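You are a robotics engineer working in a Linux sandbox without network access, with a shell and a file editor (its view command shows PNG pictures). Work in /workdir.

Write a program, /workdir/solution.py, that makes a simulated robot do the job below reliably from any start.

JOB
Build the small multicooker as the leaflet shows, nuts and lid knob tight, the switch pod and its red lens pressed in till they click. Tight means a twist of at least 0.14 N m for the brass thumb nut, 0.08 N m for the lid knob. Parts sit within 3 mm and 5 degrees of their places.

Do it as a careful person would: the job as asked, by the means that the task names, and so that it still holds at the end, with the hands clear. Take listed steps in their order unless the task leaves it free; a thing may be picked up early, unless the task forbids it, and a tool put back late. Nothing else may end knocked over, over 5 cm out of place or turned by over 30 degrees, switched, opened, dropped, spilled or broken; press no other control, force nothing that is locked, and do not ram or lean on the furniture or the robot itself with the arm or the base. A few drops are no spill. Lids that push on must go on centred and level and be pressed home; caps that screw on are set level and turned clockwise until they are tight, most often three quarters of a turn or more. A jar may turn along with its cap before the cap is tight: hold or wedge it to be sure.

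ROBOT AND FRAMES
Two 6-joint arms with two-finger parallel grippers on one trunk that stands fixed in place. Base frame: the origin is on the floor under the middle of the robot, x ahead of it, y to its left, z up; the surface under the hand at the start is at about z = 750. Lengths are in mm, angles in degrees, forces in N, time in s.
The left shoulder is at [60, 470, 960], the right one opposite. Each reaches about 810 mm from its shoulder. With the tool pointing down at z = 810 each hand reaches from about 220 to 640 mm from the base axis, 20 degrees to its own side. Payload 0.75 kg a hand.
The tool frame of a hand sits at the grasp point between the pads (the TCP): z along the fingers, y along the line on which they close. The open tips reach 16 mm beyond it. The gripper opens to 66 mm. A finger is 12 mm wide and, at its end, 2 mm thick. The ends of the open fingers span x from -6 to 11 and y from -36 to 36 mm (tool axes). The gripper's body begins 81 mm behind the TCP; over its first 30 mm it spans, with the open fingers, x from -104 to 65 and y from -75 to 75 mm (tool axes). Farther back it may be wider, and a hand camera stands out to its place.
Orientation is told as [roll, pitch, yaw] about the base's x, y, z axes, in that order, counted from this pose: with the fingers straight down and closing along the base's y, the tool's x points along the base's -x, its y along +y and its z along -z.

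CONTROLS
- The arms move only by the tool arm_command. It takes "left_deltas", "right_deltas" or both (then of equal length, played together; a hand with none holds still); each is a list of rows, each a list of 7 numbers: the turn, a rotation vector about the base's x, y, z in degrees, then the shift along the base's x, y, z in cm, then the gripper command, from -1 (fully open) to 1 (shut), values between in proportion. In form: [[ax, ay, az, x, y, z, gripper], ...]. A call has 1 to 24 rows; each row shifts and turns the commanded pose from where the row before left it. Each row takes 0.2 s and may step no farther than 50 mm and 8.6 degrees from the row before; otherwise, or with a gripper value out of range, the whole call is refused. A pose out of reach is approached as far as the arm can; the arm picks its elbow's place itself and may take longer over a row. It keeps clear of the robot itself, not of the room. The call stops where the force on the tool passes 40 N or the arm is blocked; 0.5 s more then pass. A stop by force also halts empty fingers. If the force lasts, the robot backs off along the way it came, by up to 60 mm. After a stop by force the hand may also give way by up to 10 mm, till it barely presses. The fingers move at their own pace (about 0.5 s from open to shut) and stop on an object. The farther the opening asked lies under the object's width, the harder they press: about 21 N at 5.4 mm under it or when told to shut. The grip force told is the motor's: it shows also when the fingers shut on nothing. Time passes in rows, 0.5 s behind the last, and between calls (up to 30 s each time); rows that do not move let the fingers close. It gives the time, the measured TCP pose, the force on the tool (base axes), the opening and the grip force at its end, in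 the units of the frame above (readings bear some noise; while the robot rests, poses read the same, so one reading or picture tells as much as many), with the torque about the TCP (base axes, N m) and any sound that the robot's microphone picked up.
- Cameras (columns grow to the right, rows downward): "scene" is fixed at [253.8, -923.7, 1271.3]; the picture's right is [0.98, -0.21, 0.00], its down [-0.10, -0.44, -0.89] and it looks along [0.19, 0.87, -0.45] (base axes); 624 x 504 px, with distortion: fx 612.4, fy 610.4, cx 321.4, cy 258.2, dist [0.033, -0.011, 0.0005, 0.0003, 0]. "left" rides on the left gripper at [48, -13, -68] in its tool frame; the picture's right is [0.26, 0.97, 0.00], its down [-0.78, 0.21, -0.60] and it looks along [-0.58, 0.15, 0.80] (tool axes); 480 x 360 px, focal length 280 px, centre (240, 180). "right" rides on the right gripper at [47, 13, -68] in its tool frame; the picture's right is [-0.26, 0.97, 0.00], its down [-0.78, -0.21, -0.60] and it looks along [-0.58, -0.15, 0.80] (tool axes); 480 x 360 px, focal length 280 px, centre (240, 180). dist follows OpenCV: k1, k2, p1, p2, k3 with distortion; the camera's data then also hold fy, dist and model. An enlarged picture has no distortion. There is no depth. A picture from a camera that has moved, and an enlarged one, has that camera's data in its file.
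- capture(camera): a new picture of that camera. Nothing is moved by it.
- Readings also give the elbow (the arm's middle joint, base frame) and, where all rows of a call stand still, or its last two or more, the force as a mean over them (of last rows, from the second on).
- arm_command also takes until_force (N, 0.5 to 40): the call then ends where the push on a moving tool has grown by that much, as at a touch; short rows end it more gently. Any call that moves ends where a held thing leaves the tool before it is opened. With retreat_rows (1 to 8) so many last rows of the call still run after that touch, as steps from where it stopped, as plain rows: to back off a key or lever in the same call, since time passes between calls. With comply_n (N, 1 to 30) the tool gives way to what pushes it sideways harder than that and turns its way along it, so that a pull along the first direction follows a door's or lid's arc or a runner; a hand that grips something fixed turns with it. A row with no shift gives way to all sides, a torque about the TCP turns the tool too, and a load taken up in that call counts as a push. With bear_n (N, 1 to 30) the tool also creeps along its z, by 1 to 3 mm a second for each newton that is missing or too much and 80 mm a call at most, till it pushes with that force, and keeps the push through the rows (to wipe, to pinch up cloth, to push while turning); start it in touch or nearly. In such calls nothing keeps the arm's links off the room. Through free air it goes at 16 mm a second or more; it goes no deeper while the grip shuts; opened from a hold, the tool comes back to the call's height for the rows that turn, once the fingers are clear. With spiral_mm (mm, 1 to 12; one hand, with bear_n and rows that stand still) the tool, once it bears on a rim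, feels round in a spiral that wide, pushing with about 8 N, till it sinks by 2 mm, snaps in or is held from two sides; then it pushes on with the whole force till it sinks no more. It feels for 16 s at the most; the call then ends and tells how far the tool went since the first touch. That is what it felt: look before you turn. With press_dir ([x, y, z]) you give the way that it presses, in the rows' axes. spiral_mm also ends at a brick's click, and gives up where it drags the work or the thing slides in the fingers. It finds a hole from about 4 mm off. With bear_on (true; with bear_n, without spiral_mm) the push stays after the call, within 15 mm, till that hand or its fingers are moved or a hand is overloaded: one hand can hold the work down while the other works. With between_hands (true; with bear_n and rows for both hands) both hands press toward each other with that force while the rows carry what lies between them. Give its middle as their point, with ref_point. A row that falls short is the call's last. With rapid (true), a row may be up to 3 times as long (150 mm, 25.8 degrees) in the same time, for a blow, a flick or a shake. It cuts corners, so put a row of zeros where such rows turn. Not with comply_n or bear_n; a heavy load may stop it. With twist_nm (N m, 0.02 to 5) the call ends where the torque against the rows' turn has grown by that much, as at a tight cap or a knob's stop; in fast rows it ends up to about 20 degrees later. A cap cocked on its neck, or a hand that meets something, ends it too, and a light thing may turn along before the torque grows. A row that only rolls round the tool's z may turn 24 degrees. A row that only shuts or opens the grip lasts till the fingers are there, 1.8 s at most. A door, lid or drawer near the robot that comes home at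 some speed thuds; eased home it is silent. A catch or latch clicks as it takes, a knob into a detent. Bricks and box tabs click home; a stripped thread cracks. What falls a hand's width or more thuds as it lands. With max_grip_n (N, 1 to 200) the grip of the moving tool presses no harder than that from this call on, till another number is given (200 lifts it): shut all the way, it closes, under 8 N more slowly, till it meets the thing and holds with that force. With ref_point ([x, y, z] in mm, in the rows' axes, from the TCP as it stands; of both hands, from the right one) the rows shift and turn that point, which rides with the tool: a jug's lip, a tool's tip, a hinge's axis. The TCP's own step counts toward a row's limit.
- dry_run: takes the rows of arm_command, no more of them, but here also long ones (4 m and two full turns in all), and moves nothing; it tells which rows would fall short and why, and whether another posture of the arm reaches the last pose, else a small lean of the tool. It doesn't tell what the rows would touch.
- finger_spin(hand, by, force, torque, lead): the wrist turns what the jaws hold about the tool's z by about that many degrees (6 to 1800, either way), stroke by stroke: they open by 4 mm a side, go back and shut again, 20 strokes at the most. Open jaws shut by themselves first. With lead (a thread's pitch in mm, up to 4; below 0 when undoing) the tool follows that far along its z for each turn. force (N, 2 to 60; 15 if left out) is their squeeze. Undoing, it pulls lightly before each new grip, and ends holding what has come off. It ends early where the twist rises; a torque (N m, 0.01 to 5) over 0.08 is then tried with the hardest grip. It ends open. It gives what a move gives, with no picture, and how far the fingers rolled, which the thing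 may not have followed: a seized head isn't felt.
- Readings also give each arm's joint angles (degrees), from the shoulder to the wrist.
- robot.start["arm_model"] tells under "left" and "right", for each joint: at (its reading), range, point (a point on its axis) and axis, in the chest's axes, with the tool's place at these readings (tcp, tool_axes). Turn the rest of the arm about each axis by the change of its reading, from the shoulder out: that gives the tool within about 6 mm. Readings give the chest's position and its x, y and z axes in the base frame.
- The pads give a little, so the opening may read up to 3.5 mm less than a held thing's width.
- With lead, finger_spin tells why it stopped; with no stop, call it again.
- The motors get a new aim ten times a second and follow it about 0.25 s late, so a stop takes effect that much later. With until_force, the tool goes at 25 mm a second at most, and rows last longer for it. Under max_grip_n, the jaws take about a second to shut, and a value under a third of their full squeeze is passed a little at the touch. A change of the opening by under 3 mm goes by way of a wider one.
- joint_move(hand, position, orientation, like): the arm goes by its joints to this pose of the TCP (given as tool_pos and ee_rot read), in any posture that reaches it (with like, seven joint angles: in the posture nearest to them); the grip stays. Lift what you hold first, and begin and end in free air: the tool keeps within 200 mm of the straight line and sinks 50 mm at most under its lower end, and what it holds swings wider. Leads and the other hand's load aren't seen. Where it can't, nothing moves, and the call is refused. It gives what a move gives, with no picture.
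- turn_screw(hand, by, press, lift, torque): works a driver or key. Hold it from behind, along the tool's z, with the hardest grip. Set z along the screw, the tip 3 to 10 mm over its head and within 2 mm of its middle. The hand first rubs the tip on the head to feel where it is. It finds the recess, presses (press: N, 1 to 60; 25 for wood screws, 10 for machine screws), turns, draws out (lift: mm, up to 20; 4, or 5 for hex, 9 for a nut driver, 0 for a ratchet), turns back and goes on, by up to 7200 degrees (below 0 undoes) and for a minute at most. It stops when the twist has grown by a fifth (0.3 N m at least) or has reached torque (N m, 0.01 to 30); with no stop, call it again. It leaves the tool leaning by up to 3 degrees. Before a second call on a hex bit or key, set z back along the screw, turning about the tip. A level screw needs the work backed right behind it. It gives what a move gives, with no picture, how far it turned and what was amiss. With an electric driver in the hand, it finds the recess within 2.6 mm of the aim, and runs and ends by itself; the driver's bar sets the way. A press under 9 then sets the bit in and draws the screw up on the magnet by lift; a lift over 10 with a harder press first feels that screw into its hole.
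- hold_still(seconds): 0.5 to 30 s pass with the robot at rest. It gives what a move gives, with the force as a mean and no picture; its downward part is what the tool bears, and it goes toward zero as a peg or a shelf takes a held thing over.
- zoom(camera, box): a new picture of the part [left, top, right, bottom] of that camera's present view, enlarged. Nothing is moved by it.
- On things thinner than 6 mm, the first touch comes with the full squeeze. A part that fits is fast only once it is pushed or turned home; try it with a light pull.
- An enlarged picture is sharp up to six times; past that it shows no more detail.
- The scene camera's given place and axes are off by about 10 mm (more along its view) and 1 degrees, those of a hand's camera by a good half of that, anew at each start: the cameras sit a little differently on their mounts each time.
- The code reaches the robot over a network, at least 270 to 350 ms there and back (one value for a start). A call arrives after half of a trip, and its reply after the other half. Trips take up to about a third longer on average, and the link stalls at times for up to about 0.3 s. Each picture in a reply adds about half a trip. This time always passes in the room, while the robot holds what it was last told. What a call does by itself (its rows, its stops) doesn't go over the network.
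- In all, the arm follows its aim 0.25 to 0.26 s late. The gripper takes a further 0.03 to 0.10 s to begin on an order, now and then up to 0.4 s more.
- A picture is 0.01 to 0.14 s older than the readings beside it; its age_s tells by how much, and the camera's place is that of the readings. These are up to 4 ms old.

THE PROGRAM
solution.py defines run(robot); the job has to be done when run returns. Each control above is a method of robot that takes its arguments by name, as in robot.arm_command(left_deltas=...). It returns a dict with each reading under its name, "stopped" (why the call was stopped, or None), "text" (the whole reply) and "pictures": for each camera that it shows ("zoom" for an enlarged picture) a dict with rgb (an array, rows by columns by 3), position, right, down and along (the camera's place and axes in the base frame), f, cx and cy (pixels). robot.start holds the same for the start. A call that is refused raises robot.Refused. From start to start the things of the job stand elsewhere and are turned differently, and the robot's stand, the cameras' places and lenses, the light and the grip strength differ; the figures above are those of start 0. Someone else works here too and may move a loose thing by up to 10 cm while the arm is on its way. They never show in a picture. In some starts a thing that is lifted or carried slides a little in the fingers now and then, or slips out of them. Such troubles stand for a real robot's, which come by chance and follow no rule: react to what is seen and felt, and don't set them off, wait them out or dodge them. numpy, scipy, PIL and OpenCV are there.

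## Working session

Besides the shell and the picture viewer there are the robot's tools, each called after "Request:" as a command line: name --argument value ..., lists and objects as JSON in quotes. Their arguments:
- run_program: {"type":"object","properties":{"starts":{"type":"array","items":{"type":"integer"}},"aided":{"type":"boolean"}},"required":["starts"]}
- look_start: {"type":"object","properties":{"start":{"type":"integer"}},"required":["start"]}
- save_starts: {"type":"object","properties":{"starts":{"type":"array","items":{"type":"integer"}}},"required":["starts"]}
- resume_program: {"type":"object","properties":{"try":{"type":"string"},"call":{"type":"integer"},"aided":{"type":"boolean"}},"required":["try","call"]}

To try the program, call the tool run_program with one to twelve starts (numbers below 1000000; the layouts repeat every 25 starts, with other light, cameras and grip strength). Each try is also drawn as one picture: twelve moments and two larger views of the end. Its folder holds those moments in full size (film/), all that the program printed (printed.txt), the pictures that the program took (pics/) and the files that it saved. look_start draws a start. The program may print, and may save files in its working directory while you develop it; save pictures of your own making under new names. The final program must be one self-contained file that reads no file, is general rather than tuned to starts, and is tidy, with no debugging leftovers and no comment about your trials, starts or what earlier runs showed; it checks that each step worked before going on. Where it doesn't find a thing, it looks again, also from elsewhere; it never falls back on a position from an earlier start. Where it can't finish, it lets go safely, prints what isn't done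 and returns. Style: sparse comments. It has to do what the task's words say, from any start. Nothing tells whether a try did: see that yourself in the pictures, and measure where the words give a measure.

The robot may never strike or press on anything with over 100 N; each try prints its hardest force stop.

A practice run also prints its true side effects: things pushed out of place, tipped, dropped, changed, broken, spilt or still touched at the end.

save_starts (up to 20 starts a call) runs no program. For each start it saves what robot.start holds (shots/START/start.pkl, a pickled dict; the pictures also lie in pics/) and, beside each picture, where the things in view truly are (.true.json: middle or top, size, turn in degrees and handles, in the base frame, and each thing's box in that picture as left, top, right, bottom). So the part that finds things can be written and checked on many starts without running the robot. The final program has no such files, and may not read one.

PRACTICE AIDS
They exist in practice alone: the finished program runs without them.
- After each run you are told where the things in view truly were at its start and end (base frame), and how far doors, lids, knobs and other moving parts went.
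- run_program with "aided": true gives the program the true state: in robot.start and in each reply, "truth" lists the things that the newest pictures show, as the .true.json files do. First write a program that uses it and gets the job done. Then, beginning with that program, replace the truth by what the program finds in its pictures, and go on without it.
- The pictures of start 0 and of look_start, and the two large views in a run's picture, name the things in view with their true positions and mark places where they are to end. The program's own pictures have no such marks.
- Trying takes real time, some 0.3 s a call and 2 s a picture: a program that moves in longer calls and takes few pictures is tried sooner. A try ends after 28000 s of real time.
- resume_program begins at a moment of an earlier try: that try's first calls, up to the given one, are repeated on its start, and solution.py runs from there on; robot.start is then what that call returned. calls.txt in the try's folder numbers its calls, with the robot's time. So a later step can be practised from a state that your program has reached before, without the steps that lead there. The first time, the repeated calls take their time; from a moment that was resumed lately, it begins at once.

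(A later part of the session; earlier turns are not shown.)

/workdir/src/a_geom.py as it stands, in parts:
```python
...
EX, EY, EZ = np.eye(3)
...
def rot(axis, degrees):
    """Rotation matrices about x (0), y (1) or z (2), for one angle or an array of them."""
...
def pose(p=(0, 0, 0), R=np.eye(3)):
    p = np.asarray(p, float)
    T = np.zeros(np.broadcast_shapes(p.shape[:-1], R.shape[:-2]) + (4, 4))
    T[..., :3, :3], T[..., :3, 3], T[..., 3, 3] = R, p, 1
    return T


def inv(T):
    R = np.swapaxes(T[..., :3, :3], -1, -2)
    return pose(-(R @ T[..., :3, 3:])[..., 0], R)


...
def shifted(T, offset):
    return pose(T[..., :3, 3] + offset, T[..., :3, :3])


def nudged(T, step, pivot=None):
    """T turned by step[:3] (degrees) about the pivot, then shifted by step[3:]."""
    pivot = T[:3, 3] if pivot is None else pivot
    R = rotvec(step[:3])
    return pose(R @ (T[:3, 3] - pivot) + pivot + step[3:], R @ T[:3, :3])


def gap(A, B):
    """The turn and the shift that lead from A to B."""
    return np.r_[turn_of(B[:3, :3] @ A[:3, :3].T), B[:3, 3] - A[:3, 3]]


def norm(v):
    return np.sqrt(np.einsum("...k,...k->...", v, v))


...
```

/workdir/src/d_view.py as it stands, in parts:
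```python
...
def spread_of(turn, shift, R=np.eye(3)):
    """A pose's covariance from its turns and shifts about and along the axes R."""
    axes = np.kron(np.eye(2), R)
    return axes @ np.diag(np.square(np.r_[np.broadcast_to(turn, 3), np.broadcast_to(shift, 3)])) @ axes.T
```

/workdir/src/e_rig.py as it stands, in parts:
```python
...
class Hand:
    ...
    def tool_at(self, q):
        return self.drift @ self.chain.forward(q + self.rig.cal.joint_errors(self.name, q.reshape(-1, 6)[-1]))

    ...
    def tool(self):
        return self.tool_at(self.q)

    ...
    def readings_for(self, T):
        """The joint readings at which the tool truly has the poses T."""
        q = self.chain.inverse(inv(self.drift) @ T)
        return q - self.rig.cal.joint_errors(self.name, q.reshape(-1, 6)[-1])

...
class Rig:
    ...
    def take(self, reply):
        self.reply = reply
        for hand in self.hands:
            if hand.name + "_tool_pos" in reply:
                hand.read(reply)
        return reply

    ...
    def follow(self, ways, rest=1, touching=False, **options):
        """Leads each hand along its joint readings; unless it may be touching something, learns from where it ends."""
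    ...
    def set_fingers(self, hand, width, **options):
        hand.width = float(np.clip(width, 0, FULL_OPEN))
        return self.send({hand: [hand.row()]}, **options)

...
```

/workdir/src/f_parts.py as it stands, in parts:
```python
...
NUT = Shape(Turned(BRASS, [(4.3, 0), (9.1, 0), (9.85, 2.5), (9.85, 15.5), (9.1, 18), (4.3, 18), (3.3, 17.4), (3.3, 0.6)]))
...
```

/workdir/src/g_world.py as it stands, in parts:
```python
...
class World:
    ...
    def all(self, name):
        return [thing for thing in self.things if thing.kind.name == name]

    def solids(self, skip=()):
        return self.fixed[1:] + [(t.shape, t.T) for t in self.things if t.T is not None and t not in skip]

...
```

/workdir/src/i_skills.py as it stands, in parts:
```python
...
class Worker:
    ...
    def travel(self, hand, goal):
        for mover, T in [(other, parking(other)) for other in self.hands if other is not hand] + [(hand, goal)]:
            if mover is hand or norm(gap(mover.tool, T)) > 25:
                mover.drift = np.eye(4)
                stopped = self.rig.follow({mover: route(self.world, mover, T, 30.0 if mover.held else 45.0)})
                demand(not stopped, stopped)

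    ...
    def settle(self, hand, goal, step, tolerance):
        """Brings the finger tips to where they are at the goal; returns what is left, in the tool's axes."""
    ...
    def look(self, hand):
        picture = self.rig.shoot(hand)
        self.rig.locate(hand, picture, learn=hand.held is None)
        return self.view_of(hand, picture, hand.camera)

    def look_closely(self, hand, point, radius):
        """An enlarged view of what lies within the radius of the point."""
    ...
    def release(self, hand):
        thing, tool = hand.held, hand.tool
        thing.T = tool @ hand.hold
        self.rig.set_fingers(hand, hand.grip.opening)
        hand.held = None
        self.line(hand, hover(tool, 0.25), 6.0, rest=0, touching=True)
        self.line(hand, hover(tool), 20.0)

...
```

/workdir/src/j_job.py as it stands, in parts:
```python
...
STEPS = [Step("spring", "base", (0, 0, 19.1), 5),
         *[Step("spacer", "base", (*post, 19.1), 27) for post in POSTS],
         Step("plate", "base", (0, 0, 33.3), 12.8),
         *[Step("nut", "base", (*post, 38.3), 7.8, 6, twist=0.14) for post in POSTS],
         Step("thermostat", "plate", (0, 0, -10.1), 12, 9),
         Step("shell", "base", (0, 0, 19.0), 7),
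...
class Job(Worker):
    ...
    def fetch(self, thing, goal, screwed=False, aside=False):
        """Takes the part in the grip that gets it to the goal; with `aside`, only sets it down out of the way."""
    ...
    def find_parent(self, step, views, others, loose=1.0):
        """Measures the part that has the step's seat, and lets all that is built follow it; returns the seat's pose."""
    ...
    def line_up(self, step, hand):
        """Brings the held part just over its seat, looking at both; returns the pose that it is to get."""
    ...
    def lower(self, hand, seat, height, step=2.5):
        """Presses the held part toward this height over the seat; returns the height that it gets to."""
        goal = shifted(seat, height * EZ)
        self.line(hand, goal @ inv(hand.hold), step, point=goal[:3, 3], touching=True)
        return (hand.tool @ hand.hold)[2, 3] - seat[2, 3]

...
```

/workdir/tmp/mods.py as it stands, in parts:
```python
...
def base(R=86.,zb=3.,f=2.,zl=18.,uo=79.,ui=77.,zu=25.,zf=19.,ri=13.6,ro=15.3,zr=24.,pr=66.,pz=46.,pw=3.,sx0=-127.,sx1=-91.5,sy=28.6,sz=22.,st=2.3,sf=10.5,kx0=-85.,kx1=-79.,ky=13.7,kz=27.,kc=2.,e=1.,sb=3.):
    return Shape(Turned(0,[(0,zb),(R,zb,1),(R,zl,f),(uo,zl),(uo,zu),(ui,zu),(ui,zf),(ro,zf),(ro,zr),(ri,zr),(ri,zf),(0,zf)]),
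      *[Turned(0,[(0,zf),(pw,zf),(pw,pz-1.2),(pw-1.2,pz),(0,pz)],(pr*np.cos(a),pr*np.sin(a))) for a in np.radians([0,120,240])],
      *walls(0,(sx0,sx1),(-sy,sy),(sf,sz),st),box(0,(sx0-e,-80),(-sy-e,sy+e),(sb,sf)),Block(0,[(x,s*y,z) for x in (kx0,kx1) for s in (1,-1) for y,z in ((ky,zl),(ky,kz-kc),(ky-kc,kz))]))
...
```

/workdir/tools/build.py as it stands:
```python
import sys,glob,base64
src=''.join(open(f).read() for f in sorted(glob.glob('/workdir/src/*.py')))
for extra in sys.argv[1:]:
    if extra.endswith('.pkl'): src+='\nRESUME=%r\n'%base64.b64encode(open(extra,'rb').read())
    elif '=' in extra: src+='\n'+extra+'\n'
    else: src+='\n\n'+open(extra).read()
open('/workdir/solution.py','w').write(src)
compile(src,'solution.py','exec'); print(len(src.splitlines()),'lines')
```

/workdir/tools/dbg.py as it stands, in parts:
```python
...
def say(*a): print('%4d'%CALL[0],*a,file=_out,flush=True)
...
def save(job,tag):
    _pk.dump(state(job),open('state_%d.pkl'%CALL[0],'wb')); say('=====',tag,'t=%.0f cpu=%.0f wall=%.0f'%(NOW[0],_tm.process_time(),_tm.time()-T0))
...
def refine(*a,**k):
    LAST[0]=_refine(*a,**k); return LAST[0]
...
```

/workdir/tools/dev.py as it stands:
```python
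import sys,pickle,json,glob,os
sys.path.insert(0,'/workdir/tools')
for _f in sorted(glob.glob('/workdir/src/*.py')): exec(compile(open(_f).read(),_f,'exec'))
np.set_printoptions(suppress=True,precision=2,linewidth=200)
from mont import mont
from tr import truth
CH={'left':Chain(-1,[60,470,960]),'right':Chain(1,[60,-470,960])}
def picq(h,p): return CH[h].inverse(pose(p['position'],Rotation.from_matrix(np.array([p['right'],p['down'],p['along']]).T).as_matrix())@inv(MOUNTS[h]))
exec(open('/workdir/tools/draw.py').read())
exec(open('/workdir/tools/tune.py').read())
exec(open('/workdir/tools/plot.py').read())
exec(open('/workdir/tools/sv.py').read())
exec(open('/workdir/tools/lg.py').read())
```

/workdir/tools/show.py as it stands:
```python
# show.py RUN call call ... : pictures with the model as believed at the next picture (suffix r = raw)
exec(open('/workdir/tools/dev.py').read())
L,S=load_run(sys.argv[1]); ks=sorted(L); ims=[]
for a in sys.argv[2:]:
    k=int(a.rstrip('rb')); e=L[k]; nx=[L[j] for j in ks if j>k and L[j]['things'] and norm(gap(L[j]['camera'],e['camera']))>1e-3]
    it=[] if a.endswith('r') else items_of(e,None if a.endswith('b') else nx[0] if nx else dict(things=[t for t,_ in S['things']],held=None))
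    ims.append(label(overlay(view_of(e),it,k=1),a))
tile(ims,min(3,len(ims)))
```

Request:
run_program --starts '[0,2,4]'

```text
start 0: the program ran to its end; ended at 308 s after 151 calls; force stops 0; side effects: none; picture: runs/016_start0/film.png
truly, at the start (base frame, mm): ceramic spacer middle [336.0, 174.0, 769.0], turned -58.0 degrees; ceramic spacer middle [300.0, 142.0, 769.0], turned -96.0 degrees; ceramic spacer middle [590.0, 161.0, 769.0], turned 115.0 degrees; coil spring middle [495.0, 175.0, 770.0], turned 6.0 degrees; heating plate middle [348.0, 380.0, 769.0], turned -90.0 degrees; round thermostat middle [387.0, 153.0, 774.0], turned 61.0 degrees; cooker shell middle [535.0, 332.0, 806.0], turned -90.0 degrees; small black pot middle [557.0, -160.0, 800.0], turned -166.0 degrees; steel lid middle [337.0, -390.0, 782.0], turned -115.0 degrees; drip cup middle [594.0, -439.0, 768.0], turned -92.0 degrees; paddle holder middle [613.0, -385.0, 785.0], turned -19.0 degrees; rice paddle middle [593.0, 29.0, 829.0], turned -90.0 degrees; brass thumb nut middle [430.0, -95.0, 771.0], turned 12.0 degrees; brass thumb nut middle [288.0, 22.0, 771.0], turned -64.0 degrees; brass thumb nut middle [406.0, -258.0, 771.0], turned 176.0 degrees; switch pod middle [596.0, -304.0, 785.0], turned -12.0 degrees
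truly, at the end (base frame, mm): ceramic spacer middle [386.0, 24.0, 789.0], turned -113.0 degrees; ceramic spacer middle [472.0, 99.0, 789.0], turned 156.0 degrees; coil spring middle [408.0, 86.0, 790.0], turned 105.0 degrees; heating plate middle [402.0, 75.0, 803.0], turned 161.0 degrees; round thermostat middle [442.0, 451.0, 774.0], turned 137.0 degrees; small black pot middle [557.0, -160.0, 800.0], turned -166.0 degrees; steel lid middle [337.0, -390.0, 782.0], turned -115.0 degrees; drip cup middle [594.0, -439.0, 768.0], turned -92.0 degrees; paddle holder middle [613.0, -385.0, 785.0], turned -19.0 degrees; rice paddle middle [593.0, 29.0, 829.0], turned -90.0 degrees; brass thumb nut middle [430.0, -95.0, 771.0], turned 12.0 degrees; brass thumb nut middle [403.0, 280.0, 771.0], turned -35.0 degrees; brass thumb nut middle [406.0, -258.0, 771.0], turned 176.0 degrees; switch pod middle [596.0, -304.0, 785.0], turned -12.0 degrees; pilot lens middle [246.0, 46.0, 760.0], turned 139.0 degrees; lid knob middle [290.0, -157.0, 774.0], turned 53.0 degrees
done 5 calls 151 t=308 cpu=58 wall=446

start 2: the program ran to its end; ended at 293 s after 142 calls; force stops 0; side effects: none; picture: runs/016_start2/film.png
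truly, at the start (base frame, mm): ceramic spacer middle [358.0, 261.0, 769.0], turned -90.0 degrees; ceramic spacer middle [415.0, 278.0, 769.0], turned 120.0 degrees; ceramic spacer middle [304.0, 196.0, 769.0], turned 47.0 degrees; coil spring middle [475.0, 236.0, 770.0], turned 179.0 degrees; heating plate middle [298.0, 439.0, 769.0], turned -170.0 degrees; round thermostat middle [207.0, 250.0, 762.0], turned 100.0 degrees; cooker shell middle [517.0, 446.0, 806.0], turned -113.0 degrees; small black pot middle [536.0, -100.0, 800.0], turned 6.0 degrees; steel lid middle [305.0, -342.0, 782.0], turned 114.0 degrees; drip cup middle [619.0, -265.0, 768.0], turned 25.0 degrees; paddle holder middle [607.0, -322.0, 779.0], turned -116.0 degrees; rice paddle middle [543.0, 79.0, 829.0], turned -90.0 degrees; brass thumb nut middle [369.0, -98.0, 771.0], turned -170.0 degrees; switch pod middle [452.0, -244.0, 785.0], turned -112.0 degrees; pilot lens middle [398.0, -63.0, 772.0], turned 176.0 degrees; lid knob middle [498.0, -331.0, 774.0], turned 67.0 degrees
truly, at the end (base frame, mm): ceramic spacer middle [341.0, 160.0, 789.0], turned -131.0 degrees; ceramic spacer middle [318.0, 49.0, 789.0], turned 48.0 degrees; ceramic spacer middle [426.0, 85.0, 789.0], turned 50.0 degrees; coil spring middle [362.0, 98.0, 790.0], turned 168.0 degrees; heating plate middle [357.0, 111.0, 803.0], turned 19.0 degrees; round thermostat middle [207.0, 250.0, 762.0], turned 100.0 degrees; cooker shell middle [517.0, 446.0, 806.0], turned -113.0 degrees; small black pot middle [536.0, -100.0, 800.0], turned 6.0 degrees; steel lid middle [305.0, -342.0, 782.0], turned 114.0 degrees; paddle holder middle [607.0, -322.0, 779.0], turned -116.0 degrees; rice paddle middle [543.0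, 79.0, 829.0], turned -90.0 degrees; brass thumb nut middle [369.0, -98.0, 771.0], turned -170.0 degrees; brass thumb nut middle [205.0, 81.0, 759.0], turned -119.0 degrees; switch pod middle [452.0, -244.0, 785.0], turned -112.0 degrees; pilot lens middle [398.0, -63.0, 772.0], turned 176.0 degrees; lid knob middle [498.0, -331.0, 774.0], turned 67.0 degrees
done 5 calls 142 t=292 cpu=78 wall=432

start 4: the program ran to its end; ended at 206 s after 96 calls; force stops 0; side effects: none; picture: runs/016_start4/film.png
truly, at the start (base frame, mm): ceramic spacer middle [345.0, -34.0, 769.0], turned -107.0 degrees; ceramic spacer middle [255.0, 99.0, 769.0], turned 63.0 degrees; coil spring middle [368.0, 79.0, 770.0], turned 167.0 degrees; heating plate middle [293.0, 260.0, 769.0], turned -65.0 degrees; round thermostat middle [362.0, 20.0, 774.0], turned -57.0 degrees; cooker shell middle [527.0, 162.0, 806.0], turned -79.0 degrees; small black pot middle [475.0, -353.0, 800.0], turned -79.0 degrees; steel lid middle [293.0, -565.0, 782.0], turned 65.0 degrees; drip cup middle [613.0, -239.0, 768.0], turned 65.0 degrees; paddle holder middle [631.0, -432.0, 773.0], turned -22.0 degrees; rice paddle middle [543.0, -171.0, 829.0], turned -90.0 degrees; brass thumb nut middle [421.0, -501.0, 771.0], turned 149.0 degrees; brass thumb nut middle [314.0, -291.0, 771.0], turned 180.0 degrees; switch pod middle [632.0, -538.0, 773.0], turned 170.0 degrees; pilot lens middle [575.0, -529.0, 772.0], turned 124.0 degrees; lid knob middle [539.0, -98.0, 774.0], turned 5.0 degrees
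truly, at the end (base frame, mm): ceramic spacer middle [413.0, -174.0, 789.0], turned -123.0 degrees; ceramic spacer middle [314.0, -115.0, 789.0], turned 109.0 degrees; coil spring middle [347.0, -173.0, 790.0], turned -179.0 degrees; heating plate middle [293.0, 260.0, 769.0], turned -65.0 degrees; round thermostat middle [362.0, 20.0, 774.0], turned -57.0 degrees; cooker shell middle [527.0, 162.0, 806.0], turned -79.0 degrees; small black pot middle [475.0, -353.0, 800.0], turned -79.0 degrees; steel lid middle [293.0, -565.0, 782.0], turned 65.0 degrees; drip cup middle [613.0, -239.0, 768.0], turned 65.0 degrees; paddle holder middle [631.0, -432.0, 773.0], turned -22.0 degrees; rice paddle middle [543.0, -171.0, 829.0], turned -90.0 degrees; brass thumb nut middle [421.0, -501.0, 771.0], turned 149.0 degrees; brass thumb nut middle [314.0, -291.0, 771.0], turned 180.0 degrees; switch pod middle [632.0, -538.0, 773.0], turned 170.0 degrees; pilot lens middle [575.0, -529.0, 772.0], turned 124.0 degrees; lid knob middle [539.0, -98.0, 774.0], turned 5.0 degrees
Setback: no hand can take the paddle to its place
Setback: no hand can take the paddle to its place
Setback: no hand can take the paddle to its place
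Setback: no hand can take the paddle to its place
Setback: no hand can take the paddle to its place
Setback: no hand can take the paddle to its place
Not done: no hand can take the paddle to its place
done 3 calls 96 t=206 cpu=69 wall=322
```

```bash
cd /workdir && sed -n '/= spring/,$p' runs/016_start0/trace.txt | grep -v "search\|parent" | cut -c1-130; sed -n '/= plate/,$p' runs/016_start2/trace.txt; grep -c wiggle runs/016*/trace.txt; ls runs/016_start*/state*
```

```text
  61 ===== spring t=148 cpu=45 wall=232
  61 PICK spring left [499. 174. 770.] tilt 0 -> seat tilt 0
  62 travel left [499. 171. 846.] err [-0.  -0.4 -0.2  1.8  0.4  0.6]
  64 confirm spring True [ 0.2  0.   0.   0.  -0.2 -0. ] tilt 1 drift [-0.1 -0.1  0.   0.4  0.5  0.1]
  65   settle [-1.8  2.1 -2.1] 1
  66   settle [ 0.9 -0.5  1. ] 1
  67 picked True open 22.1 of 23.6
  68 travel left [415.  86. 824.] err [-0.  -0.2  0.1  0.9 -0.5  0.8]
  70   size_up 0.67 len 1363 [-0.8 -2.4 -0.   0.3  0.1  2.1] open 22.1
  72   size_up 0.65 len 1360 [-0.5 -2.9 -0.   0.   0.1  2.6] open 22.1
  72 lined up [-0.4 -0.8  0.   0.9 -0.7 11.3]
  73   touch [-0.2 -0.6 -0.1  1.  -0.7  3.7] F [-4.2  3.8  3. ]
  74   wiggle 1.2 -2.0 [-0.1 -0.2  0.2  1.4 -0.5  1.6] [ 4.3 -4.1  1.2]
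  75   wiggle 2.4 -2.0 [-0.3 -0.2  0.1  1.  -0.9  1.7] [ 4.9 -4.5  0.5]
  77   touch [ 0.  -0.1  0.1  0.4 -0.3  0.6] F [ 3.3 -0.6 -2.8]
  79 inspect 0.80 [-0.7 -1.1 -0.   1.5 -0.8 -0.5]
  79 built spring
  79 ===== spacer t=185 cpu=48 wall=288
  79 PICK spacer left [594. 160. 769.] tilt 15 -> seat tilt 15
  80 travel left [583. 166. 842.] err [ 0.2 -0.2  0.2  1.7  2.8  0.4]
  82 confirm spacer True [-0.3 -0.9 -0.   0.5 -0.1  0.1] tilt 1 drift [ 0.   0.   0.  -0.2  0.6  0.2]
  83   settle [2.  0.7 1.9] 1
  84   settle [-0.2  0.4  1.1] 1
  85 picked True open 14.6 of 16.0
  86 travel left [475.  99. 844.] err [-0.   0.2 -0.1 -4.3 -2.9  0.2]
  88   size_up 0.65 len 859 [ 0.6  1.3 -0.2  0.3 -0.2  1.1] open 14.6
  90   size_up 0.69 len 859 [ 0.5  1.3 -0.1  0.4 -0.1  1.1] open 14.6
  90 lined up [ 0.2  0.  -0.  -0.9  0.8 31.9]
  91   touch [ 0.3  0.   0.2 -0.6  0.8 -2. ] F [-1.7  2.   1. ]
  92   touch [ 0.1 -0.1  0.2  0.5 -0.8  1.8] F [-0.7 -0.6  5.7]
  94   touch [ 0.2  0.6 -0.1 -1.5  1.2 -3.8] F [ 5. -5. -2.]
  96 inspect 0.82 [ 1.  -1.5  0.   0.5 -0.5  0.2]
  96 built spacer
  96 ===== spacer t=212 cpu=50 wall=322
  96 PICK spacer left [341. 173. 769.] tilt 0 -> seat tilt 0
  97 travel left [340. 170. 843.] err [ 0.2  0.3 -0.2  0.4  0.4 -2. ]
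  99 confirm spacer True [-0.9 -0.  -0.  -0.  -0.4  0. ] tilt 1 drift [ 0.  -0.   0.   0.3  0.  -0.3]
 100   settle [-0.1  0.6 -1.1] 1
 103   settle [-0.4  0.2 -0.7] 3
 104 picked True open 14.7 of 16.0
 105 travel left [370. 135. 842.] err [ 0.1 -0.3 -0.1  1.4  1.1  0.5]
 107   size_up 0.71 len 1034 [ 0.4  0.1  0.   0.8 -0.2  0. ] open 14.7
 109   size_up 0.65 len 1033 [ 0.4  0.2  0.   0.8 -0.2 -0. ] open 14.7
 109 lined up [-0.2 -0.  -0.   2.  -0.2 31.3]
 110   touch [ 0.1 -0.   0.  -0.  -0.  -0.8] F [ 0.7 -0.5  1.5]
 111   touch [ 0.  -0.2  0.   0.1 -0.5  2.3] F [-0.3  1.4  8. ]
 113   touch [-0.2 -0.  -0.   0.7 -0.9  0.2] F [ 0.2 -0.5 -3.5]
 115 inspect 0.79 [-0.2 -0.3  0.  -0.8  0.   2.4]
 115 built spacer
 115 ===== spacer t=243 cpu=52 wall=359
 115 PICK spacer left [304. 142. 769.] tilt 0 -> seat tilt 0
 116 travel left [304. 139. 843.] err [ 0.1  0.1 -0.1 -1.5  0.5 -0.2]
 118 confirm spacer True [-1.  -0.   0.   0.1 -0.7  0.1] tilt 1 drift [ 0.1 -0.  -0.   0.1 -0.2 -0.4]
 119   settle [-0.1 -1.  -0.6] 1
 121   settle [-0.7  0.1 -0.1] 2
 122 picked True open 14.3 of 16.0
 123 travel left [389.  22. 842.] err [-0.  -0.2 -0.1  0.8 -0.2  2. ]
 125   size_up 0.73 len 969 [-0.2 -0.6 -0.  -0.2  0.  -0.2] open 14.3
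 127   size_up 0.72 len 967 [-0.2 -0.6  0.  -0.1 -0.  -0.4] open 14.3
 127 lined up [-0.3  0.4 -0.   0.1 -0.7 32.6]
 128   touch [ 0.2  0.2  0.1 -0.5  1.1 -1. ] F [-3.1  4.5  1. ]
 129   touch [-0.1  0.2 -0.1  0.  -0.4  2. ] F [ 1.7 -1.   7. ]
 131   touch [ 0.1  0.4 -0.2 -0.2 -0.8 -1.1] F [-0.3  0.4 -2.8]
 133 inspect 0.88 [-0.   0.1  0.  -0.4  0.2  0.9]
 133 built spacer
 133 ===== plate t=272 cpu=54 wall=396
 133 PICK plate left [339. 379. 768.] tilt 0 -> seat tilt 0
 134 travel left [342. 345. 843.] err [ 0.2  0.2  0.4  0.2  0.1 -2.5]
 135 confirm plate True [-0.1 -0.1  0.   0.   0.2  0.7] tilt 0 drift [-0.   0.   0.  -0.2 -0.2 -0. ]
 136   settle [ 0.2 -0.3 -2. ] 1
 140   settle [-0.6  0.3 -0.9] 4
 141 picked True open 30.4 of 30.7
 142 travel left [378.  96. 841.] err [ 0.4  0.4 -0.2 -1.4  1.6 -3.5]
 143   size_up 0.58 len 1729 [ 0.6 -0.5 -0.7  0.1 -2.  -0.9] open 30.4
 145   size_up 0.59 len 1720 [ 0.7 -0.3 -0.7  0.1 -2.  -1.1] open 30.4
 145 lined up [ 0.4  0.5  0.5 -0.4  1.4 15. ]
 146   touch [ 0.1  0.5 -0.2 -0.8 -0.2 -1.2] F [ 1.4 -0.2 -0.3]
 147   touch [ 0.   0.4 -0.1 -0.4  0.   2.3] F [0.2 1.5 6.8]
 149   touch [-0.1 -0.2 -0.1  1.6 -1.8  2.1] F [-0.2  0.3 -2.7]
 151 inspect 0.78 [-0.2  0.2 -0.3 -0.8  0.1 -0.3]
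 151 built plate
 151 ===== nut t=308 cpu=58 wall=446
 151 ===== end t=308 cpu=58 wall=446
 124 ===== plate t=256 cpu=76 wall=386
 124 PICK plate left [290. 453. 768.] tilt 0 -> seat tilt 0
 126 travel left [323. 445. 843.] err [ 0.   0.2  0.1 -1.5  0.  -1.4]
 127 confirm plate True [-0.3 -0.1 -0.   0.1 -0.1  0.7] tilt 1 drift [0. 0. 0. 0. 0. 0.]
 128   settle [-1.3 -0.2 -0.3] 1
 130   settle [-0.   0.4 -0.3] 2
 131 picked True open 30.7 of 30.7
 133 travel left [320. 104. 842.] err [ 0.1  0.2  0.1 -1.1 -0.2 -3.4]
 134   size_up 0.66 len 1214 [ 0.5 -0.  -0.4 -0.1 -1.9 -0.1] open 30.7
 134   parent 0.74 len 1404 [-0.   0.1 -0.   0.3 -0.9 -0.1]
 136   size_up 0.71 len 1210 [ 0.4 -0.1 -0.4  0.  -2.  -0.2] open 30.6
 136   parent 0.76 len 1369 [ 0.  -0.1 -0.1  0.2  0.1  0.2]
 136 lined up [ 0.   0.5  0.  -1.2  0.8 14.6]
 137   touch [ 0.4  0.4  0.1 -0.   1.2 -1.9] F [ 0.   1.3 -1.1]
 138   touch [ 0.   0.2  0.3  0.2 -0.3  1.8] F [1.2 0.  8.2]
 140   touch [ 0.  -0.1 -0.   0.1 -0.9  0.9] F [-0.7  0.3 -2.7]
 142   parent 0.65 len 2440 [ 0.1 -0.1  0.  -0.1  0.7  0.1]
 142 inspect 0.75 [ 0.6  0.3  0.3  0.1 -0.5 -0.1]
 142 built plate
 142 ===== nut t=292 cpu=78 wall=432
 142 ===== end t=292 cpu=78 wall=432
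runs/016_start0/trace.txt:2
runs/016_start2/trace.txt:0
runs/016_start4/trace.txt:0
runs/016_start0/state_115.pkl
runs/016_start0/state_133.pkl
runs/016_start0/state_151.pkl
runs/016_start0/state_24.pkl
runs/016_start0/state_61.pkl
runs/016_start0/state_79.pkl
runs/016_start0/state_96.pkl
runs/016_start2/state_107.pkl
runs/016_start2/state_124.pkl
runs/016_start2/state_142.pkl
runs/016_start2/state_41.pkl
runs/016_start2/state_55.pkl
runs/016_start2/state_71.pkl
runs/016_start2/state_89.pkl
runs/016_start4/state_30.pkl
runs/016_start4/state_40.pkl
runs/016_start4/state_59.pkl
runs/016_start4/state_76.pkl
runs/016_start4/state_94.pkl
runs/016_start4/state_95.pkl
runs/016_start4/state_96.pkl
```

View /workdir/runs/016_start0/film.png

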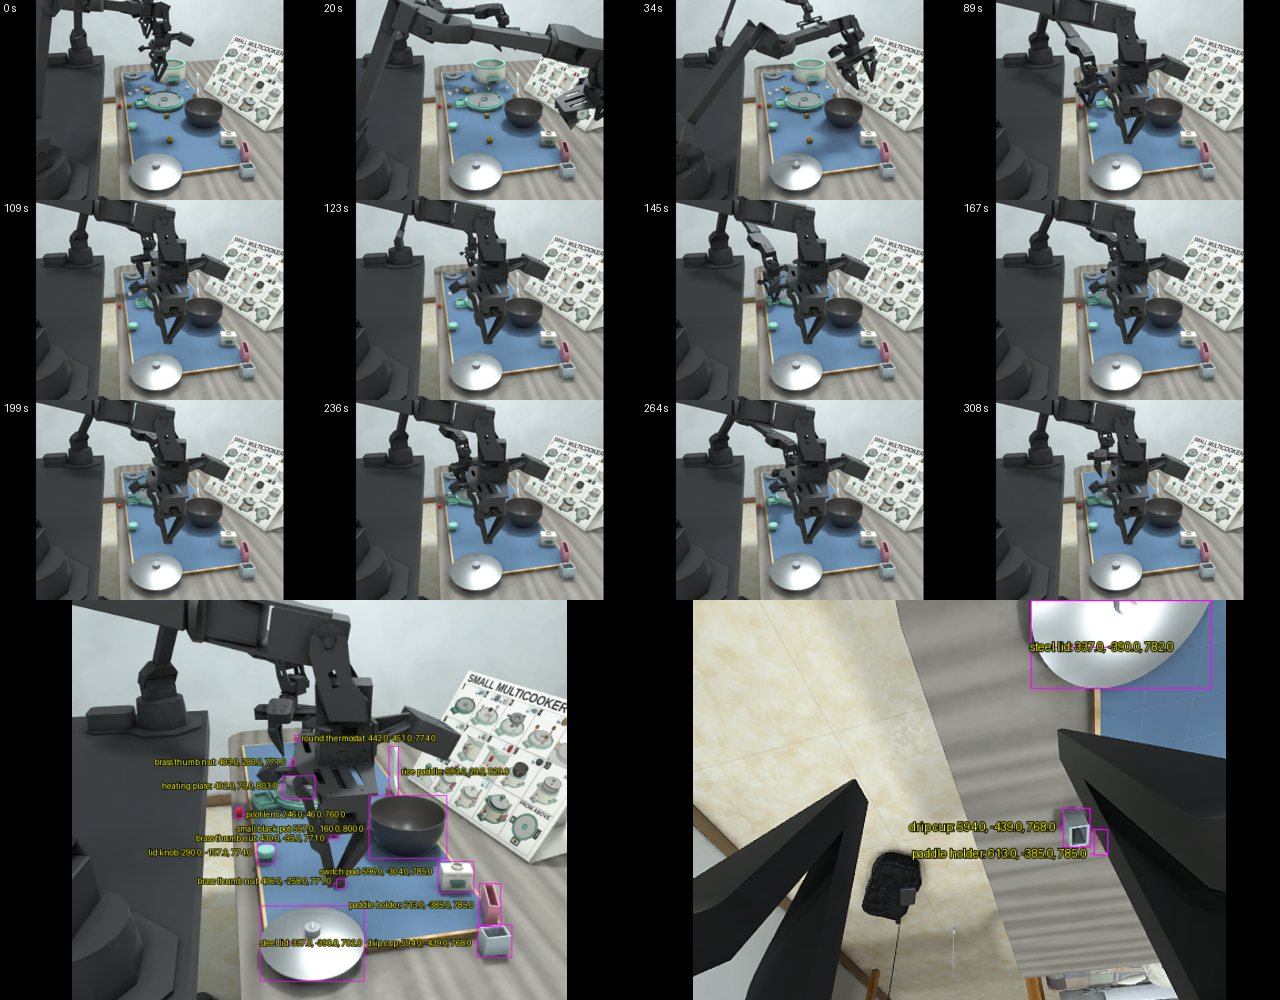

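```bash
cd /workdir && cat > tmp/e1.py <<'E'
def txt(r): return ' | '.join(l for l in r['text'].split('\n') if not l.startswith(('right','left_joint','left_elbow','chest','left_ee','left_tool')))
def main(job):
    step=STEPS[job.done]; parent=job.world.all('base')[0]; thing=min(job.world.all('nut'),key=lambda t:norm(t.middle-[400,280,770]))
    move=job.fetch(thing,lambda: shifted(parent.T@step.seat,step.free*EZ),True); hand=move.hand
    job.travel(hand, shifted(move.goal,(step.entry-step.free+12)*EZ)@inv(hand.hold))
    seat=job.line_up(step,hand)
    for h in (6,3,1): say('lower',h,job.lower(hand,seat,h))
    job.look_closely(hand,seat[:3,3],25); save(job,'x')
    for by,tq in ((180,.1),(360,.1),(360,.1),(720,.2),(360,.2)):
        r=job.rig.take(job.rig.robot.finger_spin(hand='left',by=by,force=15,torque=tq,lead=1.0)); say('SPIN',by,tq,gap(seat,hand.tool@hand.hold),txt(r))
        job.look_closely(hand,seat[:3,3],25)
    say(list(r.keys()))
    hand.aim=hand.q; job.release(hand); job.look(hand); job.look_closely(hand,seat[:3,3],25)
E
python tools/build.py tools/dbg.py runs/016_start0/state_151.pkl tmp/e1.py
```

```text
2163 lines
```

Request:
resume_program --try "016_start0" --call 151

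```text
start 0: the program ran to its end; ended at 594 s after 31 calls; force stops 0; side effects: none; picture: runs/017_start0/film.png
truly, at the start (base frame, mm): ceramic spacer middle [336.0, 174.0, 769.0], turned -58.0 degrees; ceramic spacer middle [300.0, 142.0, 769.0], turned -96.0 degrees; ceramic spacer middle [590.0, 161.0, 769.0], turned 115.0 degrees; coil spring middle [495.0, 175.0, 770.0], turned 6.0 degrees; heating plate middle [348.0, 380.0, 769.0], turned -90.0 degrees; round thermostat middle [387.0, 153.0, 774.0], turned 61.0 degrees; cooker shell middle [535.0, 332.0, 806.0], turned -90.0 degrees; small black pot middle [557.0, -160.0, 800.0], turned -166.0 degrees; steel lid middle [337.0, -390.0, 782.0], turned -115.0 degrees; drip cup middle [594.0, -439.0, 768.0], turned -92.0 degrees; paddle holder middle [613.0, -385.0, 785.0], turned -19.0 degrees; rice paddle middle [593.0, 29.0, 829.0], turned -90.0 degrees; brass thumb nut middle [430.0, -95.0, 771.0], turned 12.0 degrees; brass thumb nut middle [288.0, 22.0, 771.0], turned -64.0 degrees; brass thumb nut middle [406.0, -258.0, 771.0], turned 176.0 degrees; switch pod middle [596.0, -304.0, 785.0], turned -12.0 degrees
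truly, at the end (base frame, mm): ceramic spacer middle [476.0, 108.0, 789.0], turned 158.0 degrees; coil spring middle [413.0, 94.0, 790.0], turned 107.0 degrees; heating plate middle [407.0, 81.0, 803.0], turned 162.0 degrees; round thermostat middle [442.0, 450.0, 774.0], turned 137.0 degrees; cooker shell middle [535.0, 332.0, 806.0], turned -90.0 degrees; small black pot middle [557.0, -160.0, 800.0], turned -166.0 degrees; steel lid middle [337.0, -390.0, 782.0], turned -115.0 degrees; drip cup middle [594.0, -439.0, 768.0], turned -92.0 degrees; paddle holder middle [613.0, -385.0, 785.0], turned -19.0 degrees; rice paddle middle [593.0, 29.0, 829.0], turned -90.0 degrees; brass thumb nut middle [430.0, -95.0, 771.0], turned 12.0 degrees; brass thumb nut middle [477.0, 107.0, 813.0], turned 128.0 degrees; brass thumb nut middle [406.0, -258.0, 771.0], turned 176.0 degrees; switch pod middle [596.0, -304.0, 785.0], turned -12.0 degrees; pilot lens middle [246.0, 46.0, 760.0], turned 139.0 degrees; lid knob middle [290.0, -157.0, 774.0], turned 53.0 degrees
done 5 calls 182 t=593 cpu=6 wall=637
```

```bash
cd /workdir && cat runs/017_start0/trace.txt | grep -v "search\|parent"; tail -16 runs/017_start0/calls.txt; python tools/show.py 017_start0 $(grep zoom runs/017_start0/calls.txt | tail -7 | head -6 | awk '{print $1"b"}')
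```

```text
 151 PICK nut left [408. 279. 771.] tilt 0 -> seat tilt 0
 153 travel left [408. 279. 848.] err [ 0.1  0.   0.1 -0.   0.5  0.4]
 155 confirm nut True [-0.5  0.7 -0.  -0.3  0.7 -0. ] tilt 1 drift [-0.1  0.   0.  -0.2 -0.3 -0. ]
 156   settle [-0.1  0.1  0.5] 1
 157   settle [0.4 0.5 1. ] 1
 158 picked True open 18.5 of 19.6
 159 travel left [477. 100. 848.] err [ 0.  -0.3 -0.6  0.  -2.8  1.2]
 161   size_up 0.74 len 839 [-0.3 -0.2  0.   0.2  0.   1. ] open 18.5
 163   size_up 0.73 len 840 [-0.1 -0.   0.   0.2  0.   1.1] open 18.5
 163 lined up [ 0.3 -0.   0.   0.6 -0.4 12.7]
 164   touch [-0.2 -0.2 -0.1  2.1 -0.3  3.4] F [ 1.4 -0.4  1.2]
 164 lower 6 9.360100175474145
 165   touch [-0.3 -0.2 -0.1  1.4 -0.2  2.6] F [ 3.  -3.7  8.4]
 165 lower 3 5.568948398176303
 166   touch [-0.3 -0.2 -0.   1.4 -0.2  4.5] F [-0.2  1.6  7.9]
 166 lower 1 5.506505548266091
 167 ===== x t=330 cpu=6 wall=47
 168 SPIN 180 0.1 [  -0.9    0.1 -148.4    1.1   -0.2    9.4] time_s: 357.0 | left_contact_force: [2.7, -1.3, 0.3] | left_mean force: [0.39, -0.61, -0.15] | left_wrist_torque: [0.04, 0.06, 0.06] | left_opening: 30.1 | left_grasp_force: 0.2 | fingers rolled: 180.0 | strokes: 4
 170 STOPPED finger_spin the arm has no room for the strokes
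 170 SPIN 360 0.1 [  1.8  -0.8 149.5  -2.    4.7   3.6] time_s: 385.5 | left_contact_force: [1.1, -0.9, 1.5] | left_wrist_torque: [0.04, 0.13, 0.05] | left_opening: 19.2 | left_grasp_force: 13.6 | fingers rolled: 81.0 | strokes: 4 | stopped: the arm has no room for the strokes
 172 STOPPED finger_spin the twist at the wrist rose to the torque asked for
 172 SPIN 360 0.1 [  -0.7    0.7 -137.     0.7    4.6   -5.5] time_s: 455.3 | left_contact_force: [2.0, -1.8, -0.3] | left_mean force: [2.16, -2.03, -0.04] | left_wrist_torque: [-0.02, -0.04, -0.03] | left_opening: 65.7 | left_grasp_force: 0.1 | fingers rolled: 166.0 | strokes: 5 | stopped: the twist at the wrist rose to the torque asked for
 174 SPIN 720 0.2 [  1.4  -1.4 175.2   2.1   7.8 -21.4] time_s: 522.1 | left_contact_force: [-2.8, 3.1, 0.6] | left_mean force: [-3.7, 3.62, -0.07] | left_wrist_torque: [-0.04, -0.06, -0.01] | left_opening: 49.6 | left_grasp_force: 0.0 | fingers rolled: 394.0 | strokes: 7
 176 SPIN 360 0.2 [  1.1  -1.5 174.7   6.1   6.6 -16.8] time_s: 587.7 | left_contact_force: [-5.0, 4.2, -0.1] | left_mean force: [-4.96, 4.43, -0.09] | left_wrist_torque: [0.05, -0.03, -0.01] | left_opening: 66.0 | left_grasp_force: 0.1 | fingers rolled: 146.0 | strokes: 5
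 177 ['stopped', 'text', 'time_s', 'left_tool_pos', 'left_ee_rot', 'left_contact_force', 'left_mean force', 'left_wrist_torque', 'left_opening', 'left_grasp_force', 'left_joint angles', 'left_elbow', 'right_tool_pos', 'right_ee_rot', 'right_contact_force', 'right_mean force', 'right_wrist_torque', 'right_opening', 'right_grasp_force', 'right_joint angles', 'right_elbow', 'chest position', 'chest axes', 'fingers rolled', 'strokes', 'pictures']
 179   touch [ 0.2  0.2 -0.2 -2.  -0.2 -6.2] F [ 0.6 -0.6 -2.5]
 182 ===== end t=593 cpu=6 wall=637
167 330.2 s zoom
168 357.0 s finger_spin
169 357.4 s zoom
170 385.5 s finger_spin
171 385.9 s zoom
172 455.3 s finger_spin
173 455.8 s zoom
174 522.1 s finger_spin
175 522.4 s zoom
176 587.7 s finger_spin
177 588.0 s zoom
178 589.5 s arm_command
179 591.0 s arm_command
180 592.7 s arm_command
181 593.1 s capture
182 593.8 s zoom
```

View /workdir/tmp/m.png

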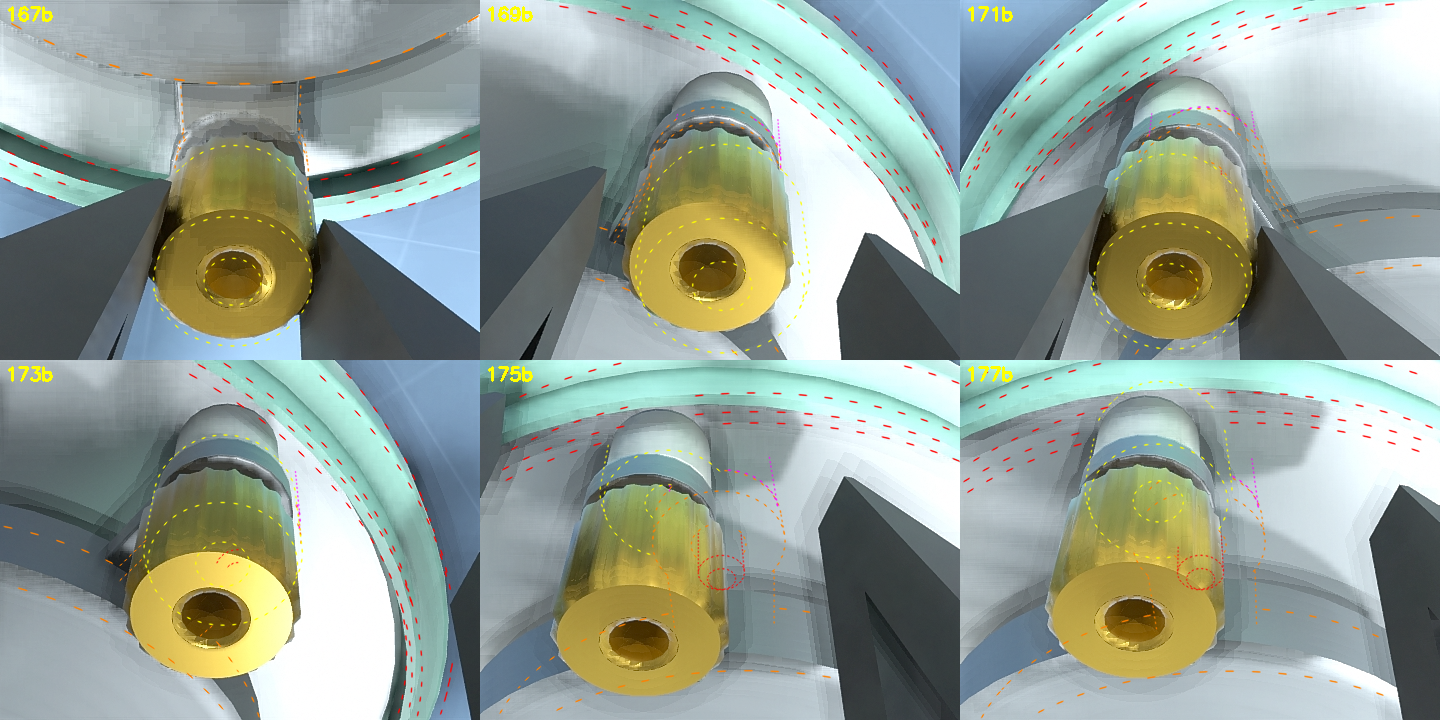

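```bash
cd /workdir && cat > tmp/e1.py <<'E'
def main(job):
    step=STEPS[job.done]; base=job.world.all('base')[0]; hand=job.hands[0]; rig=job.rig; nut=hand.held
    def H(): return (hand.tool@hand.hold)[2,3]-(base.T@step.seat)[2,3]
    def fitnut():
        v=[job.look_closely(hand,(base.T@step.seat)[:3,3]+10*EZ,28)]; b0=base.T
        v.append(job.look(hand))
        s=job.find_parent(step,v,job.world.solids(),2.); T=shifted(s,3*EZ)
        f=max((refine(NUT,v[:1],shifted(s,z*EZ),shifted(s,z*EZ),spread_of([1,1,1],[.5,.5,2]),reach=1.) for z in (0,2,4,6)),key=lambda f:f.share)
        say('NUT %.2f'%f.share,gap(s,f.T),'base',gap(b0,base.T)); return f.T
    tight=0
    for stroke in range(7):
        T0=hand.tool; c=(T0@hand.hold)[:3,3]; room=150-hand.chain.side*hand.q[5]; done=0
        while room-done>8:
            h=H(); n=min(12,int((room-done)/7.5))
            Ts=np.array([shifted(nudged(T0,np.r_[(done+7.5*(k+1))*T0[:3,2],0,0,0],c),EZ*(hand.tool[2,3]-T0[2,3]-4)) for k in range(n)]); done+=7.5*n
            st=rig.follow({hand:hand.readings_for(Ts)},touching=True,twist_nm=.2)
            say('stroke',stroke,done,'q6 %.0f'%hand.q[5],'H %.1f'%H(),(hand.tool@hand.hold)[:3,3]-c,'F',hand.force,'M',rig.reply['left_wrist_torque'],hand.opening)
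            if st: tight+=1; save(job,'tight'); break
        rig.set_fingers(hand,hand.grip.opening); T=fitnut()
        if tight>1: break
        q=hand.q.copy(); q[5]=-150*hand.chain.side; R=hand.tool_at(q)[:3,:3]; goal=pose(T[:3,3]+26.5*EZ,R)
        rig.follow({hand:hand.q+np.linspace(0,1,42)[1:,None]*(hand.readings_for(goal)-hand.q)})
        T=fitnut(); goal=pose(T[:3,3]+26.5*EZ,R); job.settle(hand,goal,5,1.)
        rig.set_fingers(hand,0); hand.hold=inv(hand.tool)@pose(T[:3,3],R@rot(1,180)); hand.hold[1,3]=0
    job.release(hand); job.look(hand)
E
python tools/build.py tools/dbg.py runs/017_start0/state_167.pkl tmp/e1.py
```

```text
2175 lines
```

Request:
resume_program --try "017_start0" --call 167

```text
start 0: the program ran to its end; ended at 554 s after 100 calls; force stops 0; side effects: none; picture: runs/018_start0/film.png
truly, at the start (base frame, mm): ceramic spacer middle [336.0, 174.0, 769.0], turned -58.0 degrees; ceramic spacer middle [300.0, 142.0, 769.0], turned -96.0 degrees; ceramic spacer middle [590.0, 161.0, 769.0], turned 115.0 degrees; coil spring middle [495.0, 175.0, 770.0], turned 6.0 degrees; heating plate middle [348.0, 380.0, 769.0], turned -90.0 degrees; round thermostat middle [387.0, 153.0, 774.0], turned 61.0 degrees; cooker shell middle [535.0, 332.0, 806.0], turned -90.0 degrees; small black pot middle [557.0, -160.0, 800.0], turned -166.0 degrees; steel lid middle [337.0, -390.0, 782.0], turned -115.0 degrees; drip cup middle [594.0, -439.0, 768.0], turned -92.0 degrees; paddle holder middle [613.0, -385.0, 785.0], turned -19.0 degrees; rice paddle middle [593.0, 29.0, 829.0], turned -90.0 degrees; brass thumb nut middle [430.0, -95.0, 771.0], turned 12.0 degrees; brass thumb nut middle [288.0, 22.0, 771.0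], turned -64.0 degrees; brass thumb nut middle [406.0, -258.0, 771.0], turned 176.0 degrees; switch pod middle [596.0, -304.0, 785.0], turned -12.0 degrees
truly, at the end (base frame, mm): ceramic spacer middle [368.0, 136.0, 789.0], turned -15.0 degrees; ceramic spacer middle [388.0, 24.0, 789.0], turned -114.0 degrees; ceramic spacer middle [475.0, 98.0, 789.0], turned 156.0 degrees; coil spring middle [411.0, 86.0, 790.0], turned 104.0 degrees; heating plate middle [405.0, 74.0, 803.0], turned 160.0 degrees; round thermostat middle [442.0, 449.0, 774.0], turned 137.0 degrees; cooker shell middle [535.0, 332.0, 806.0], turned -90.0 degrees; small black pot middle [557.0, -160.0, 800.0], turned -166.0 degrees; steel lid middle [337.0, -390.0, 782.0], turned -115.0 degrees; drip cup middle [594.0, -439.0, 768.0], turned -92.0 degrees; paddle holder middle [613.0, -385.0, 785.0], turned -19.0 degrees; rice paddle middle [594.0, 29.0, 829.0], turned -90.0 degrees; brass thumb nut middle [430.0, -95.0, 771.0], turned 12.0 degrees; brass thumb nut middle [475.0, 98.0, 811.0], turned -172.0 degrees; brass thumb nut middle [406.0, -258.0, 771.0], turned 176.0 degrees; switch pod middle [596.0, -304.0, 785.0], turned -12.0 degrees
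done 5 calls 267 t=553 cpu=12 wall=513
```

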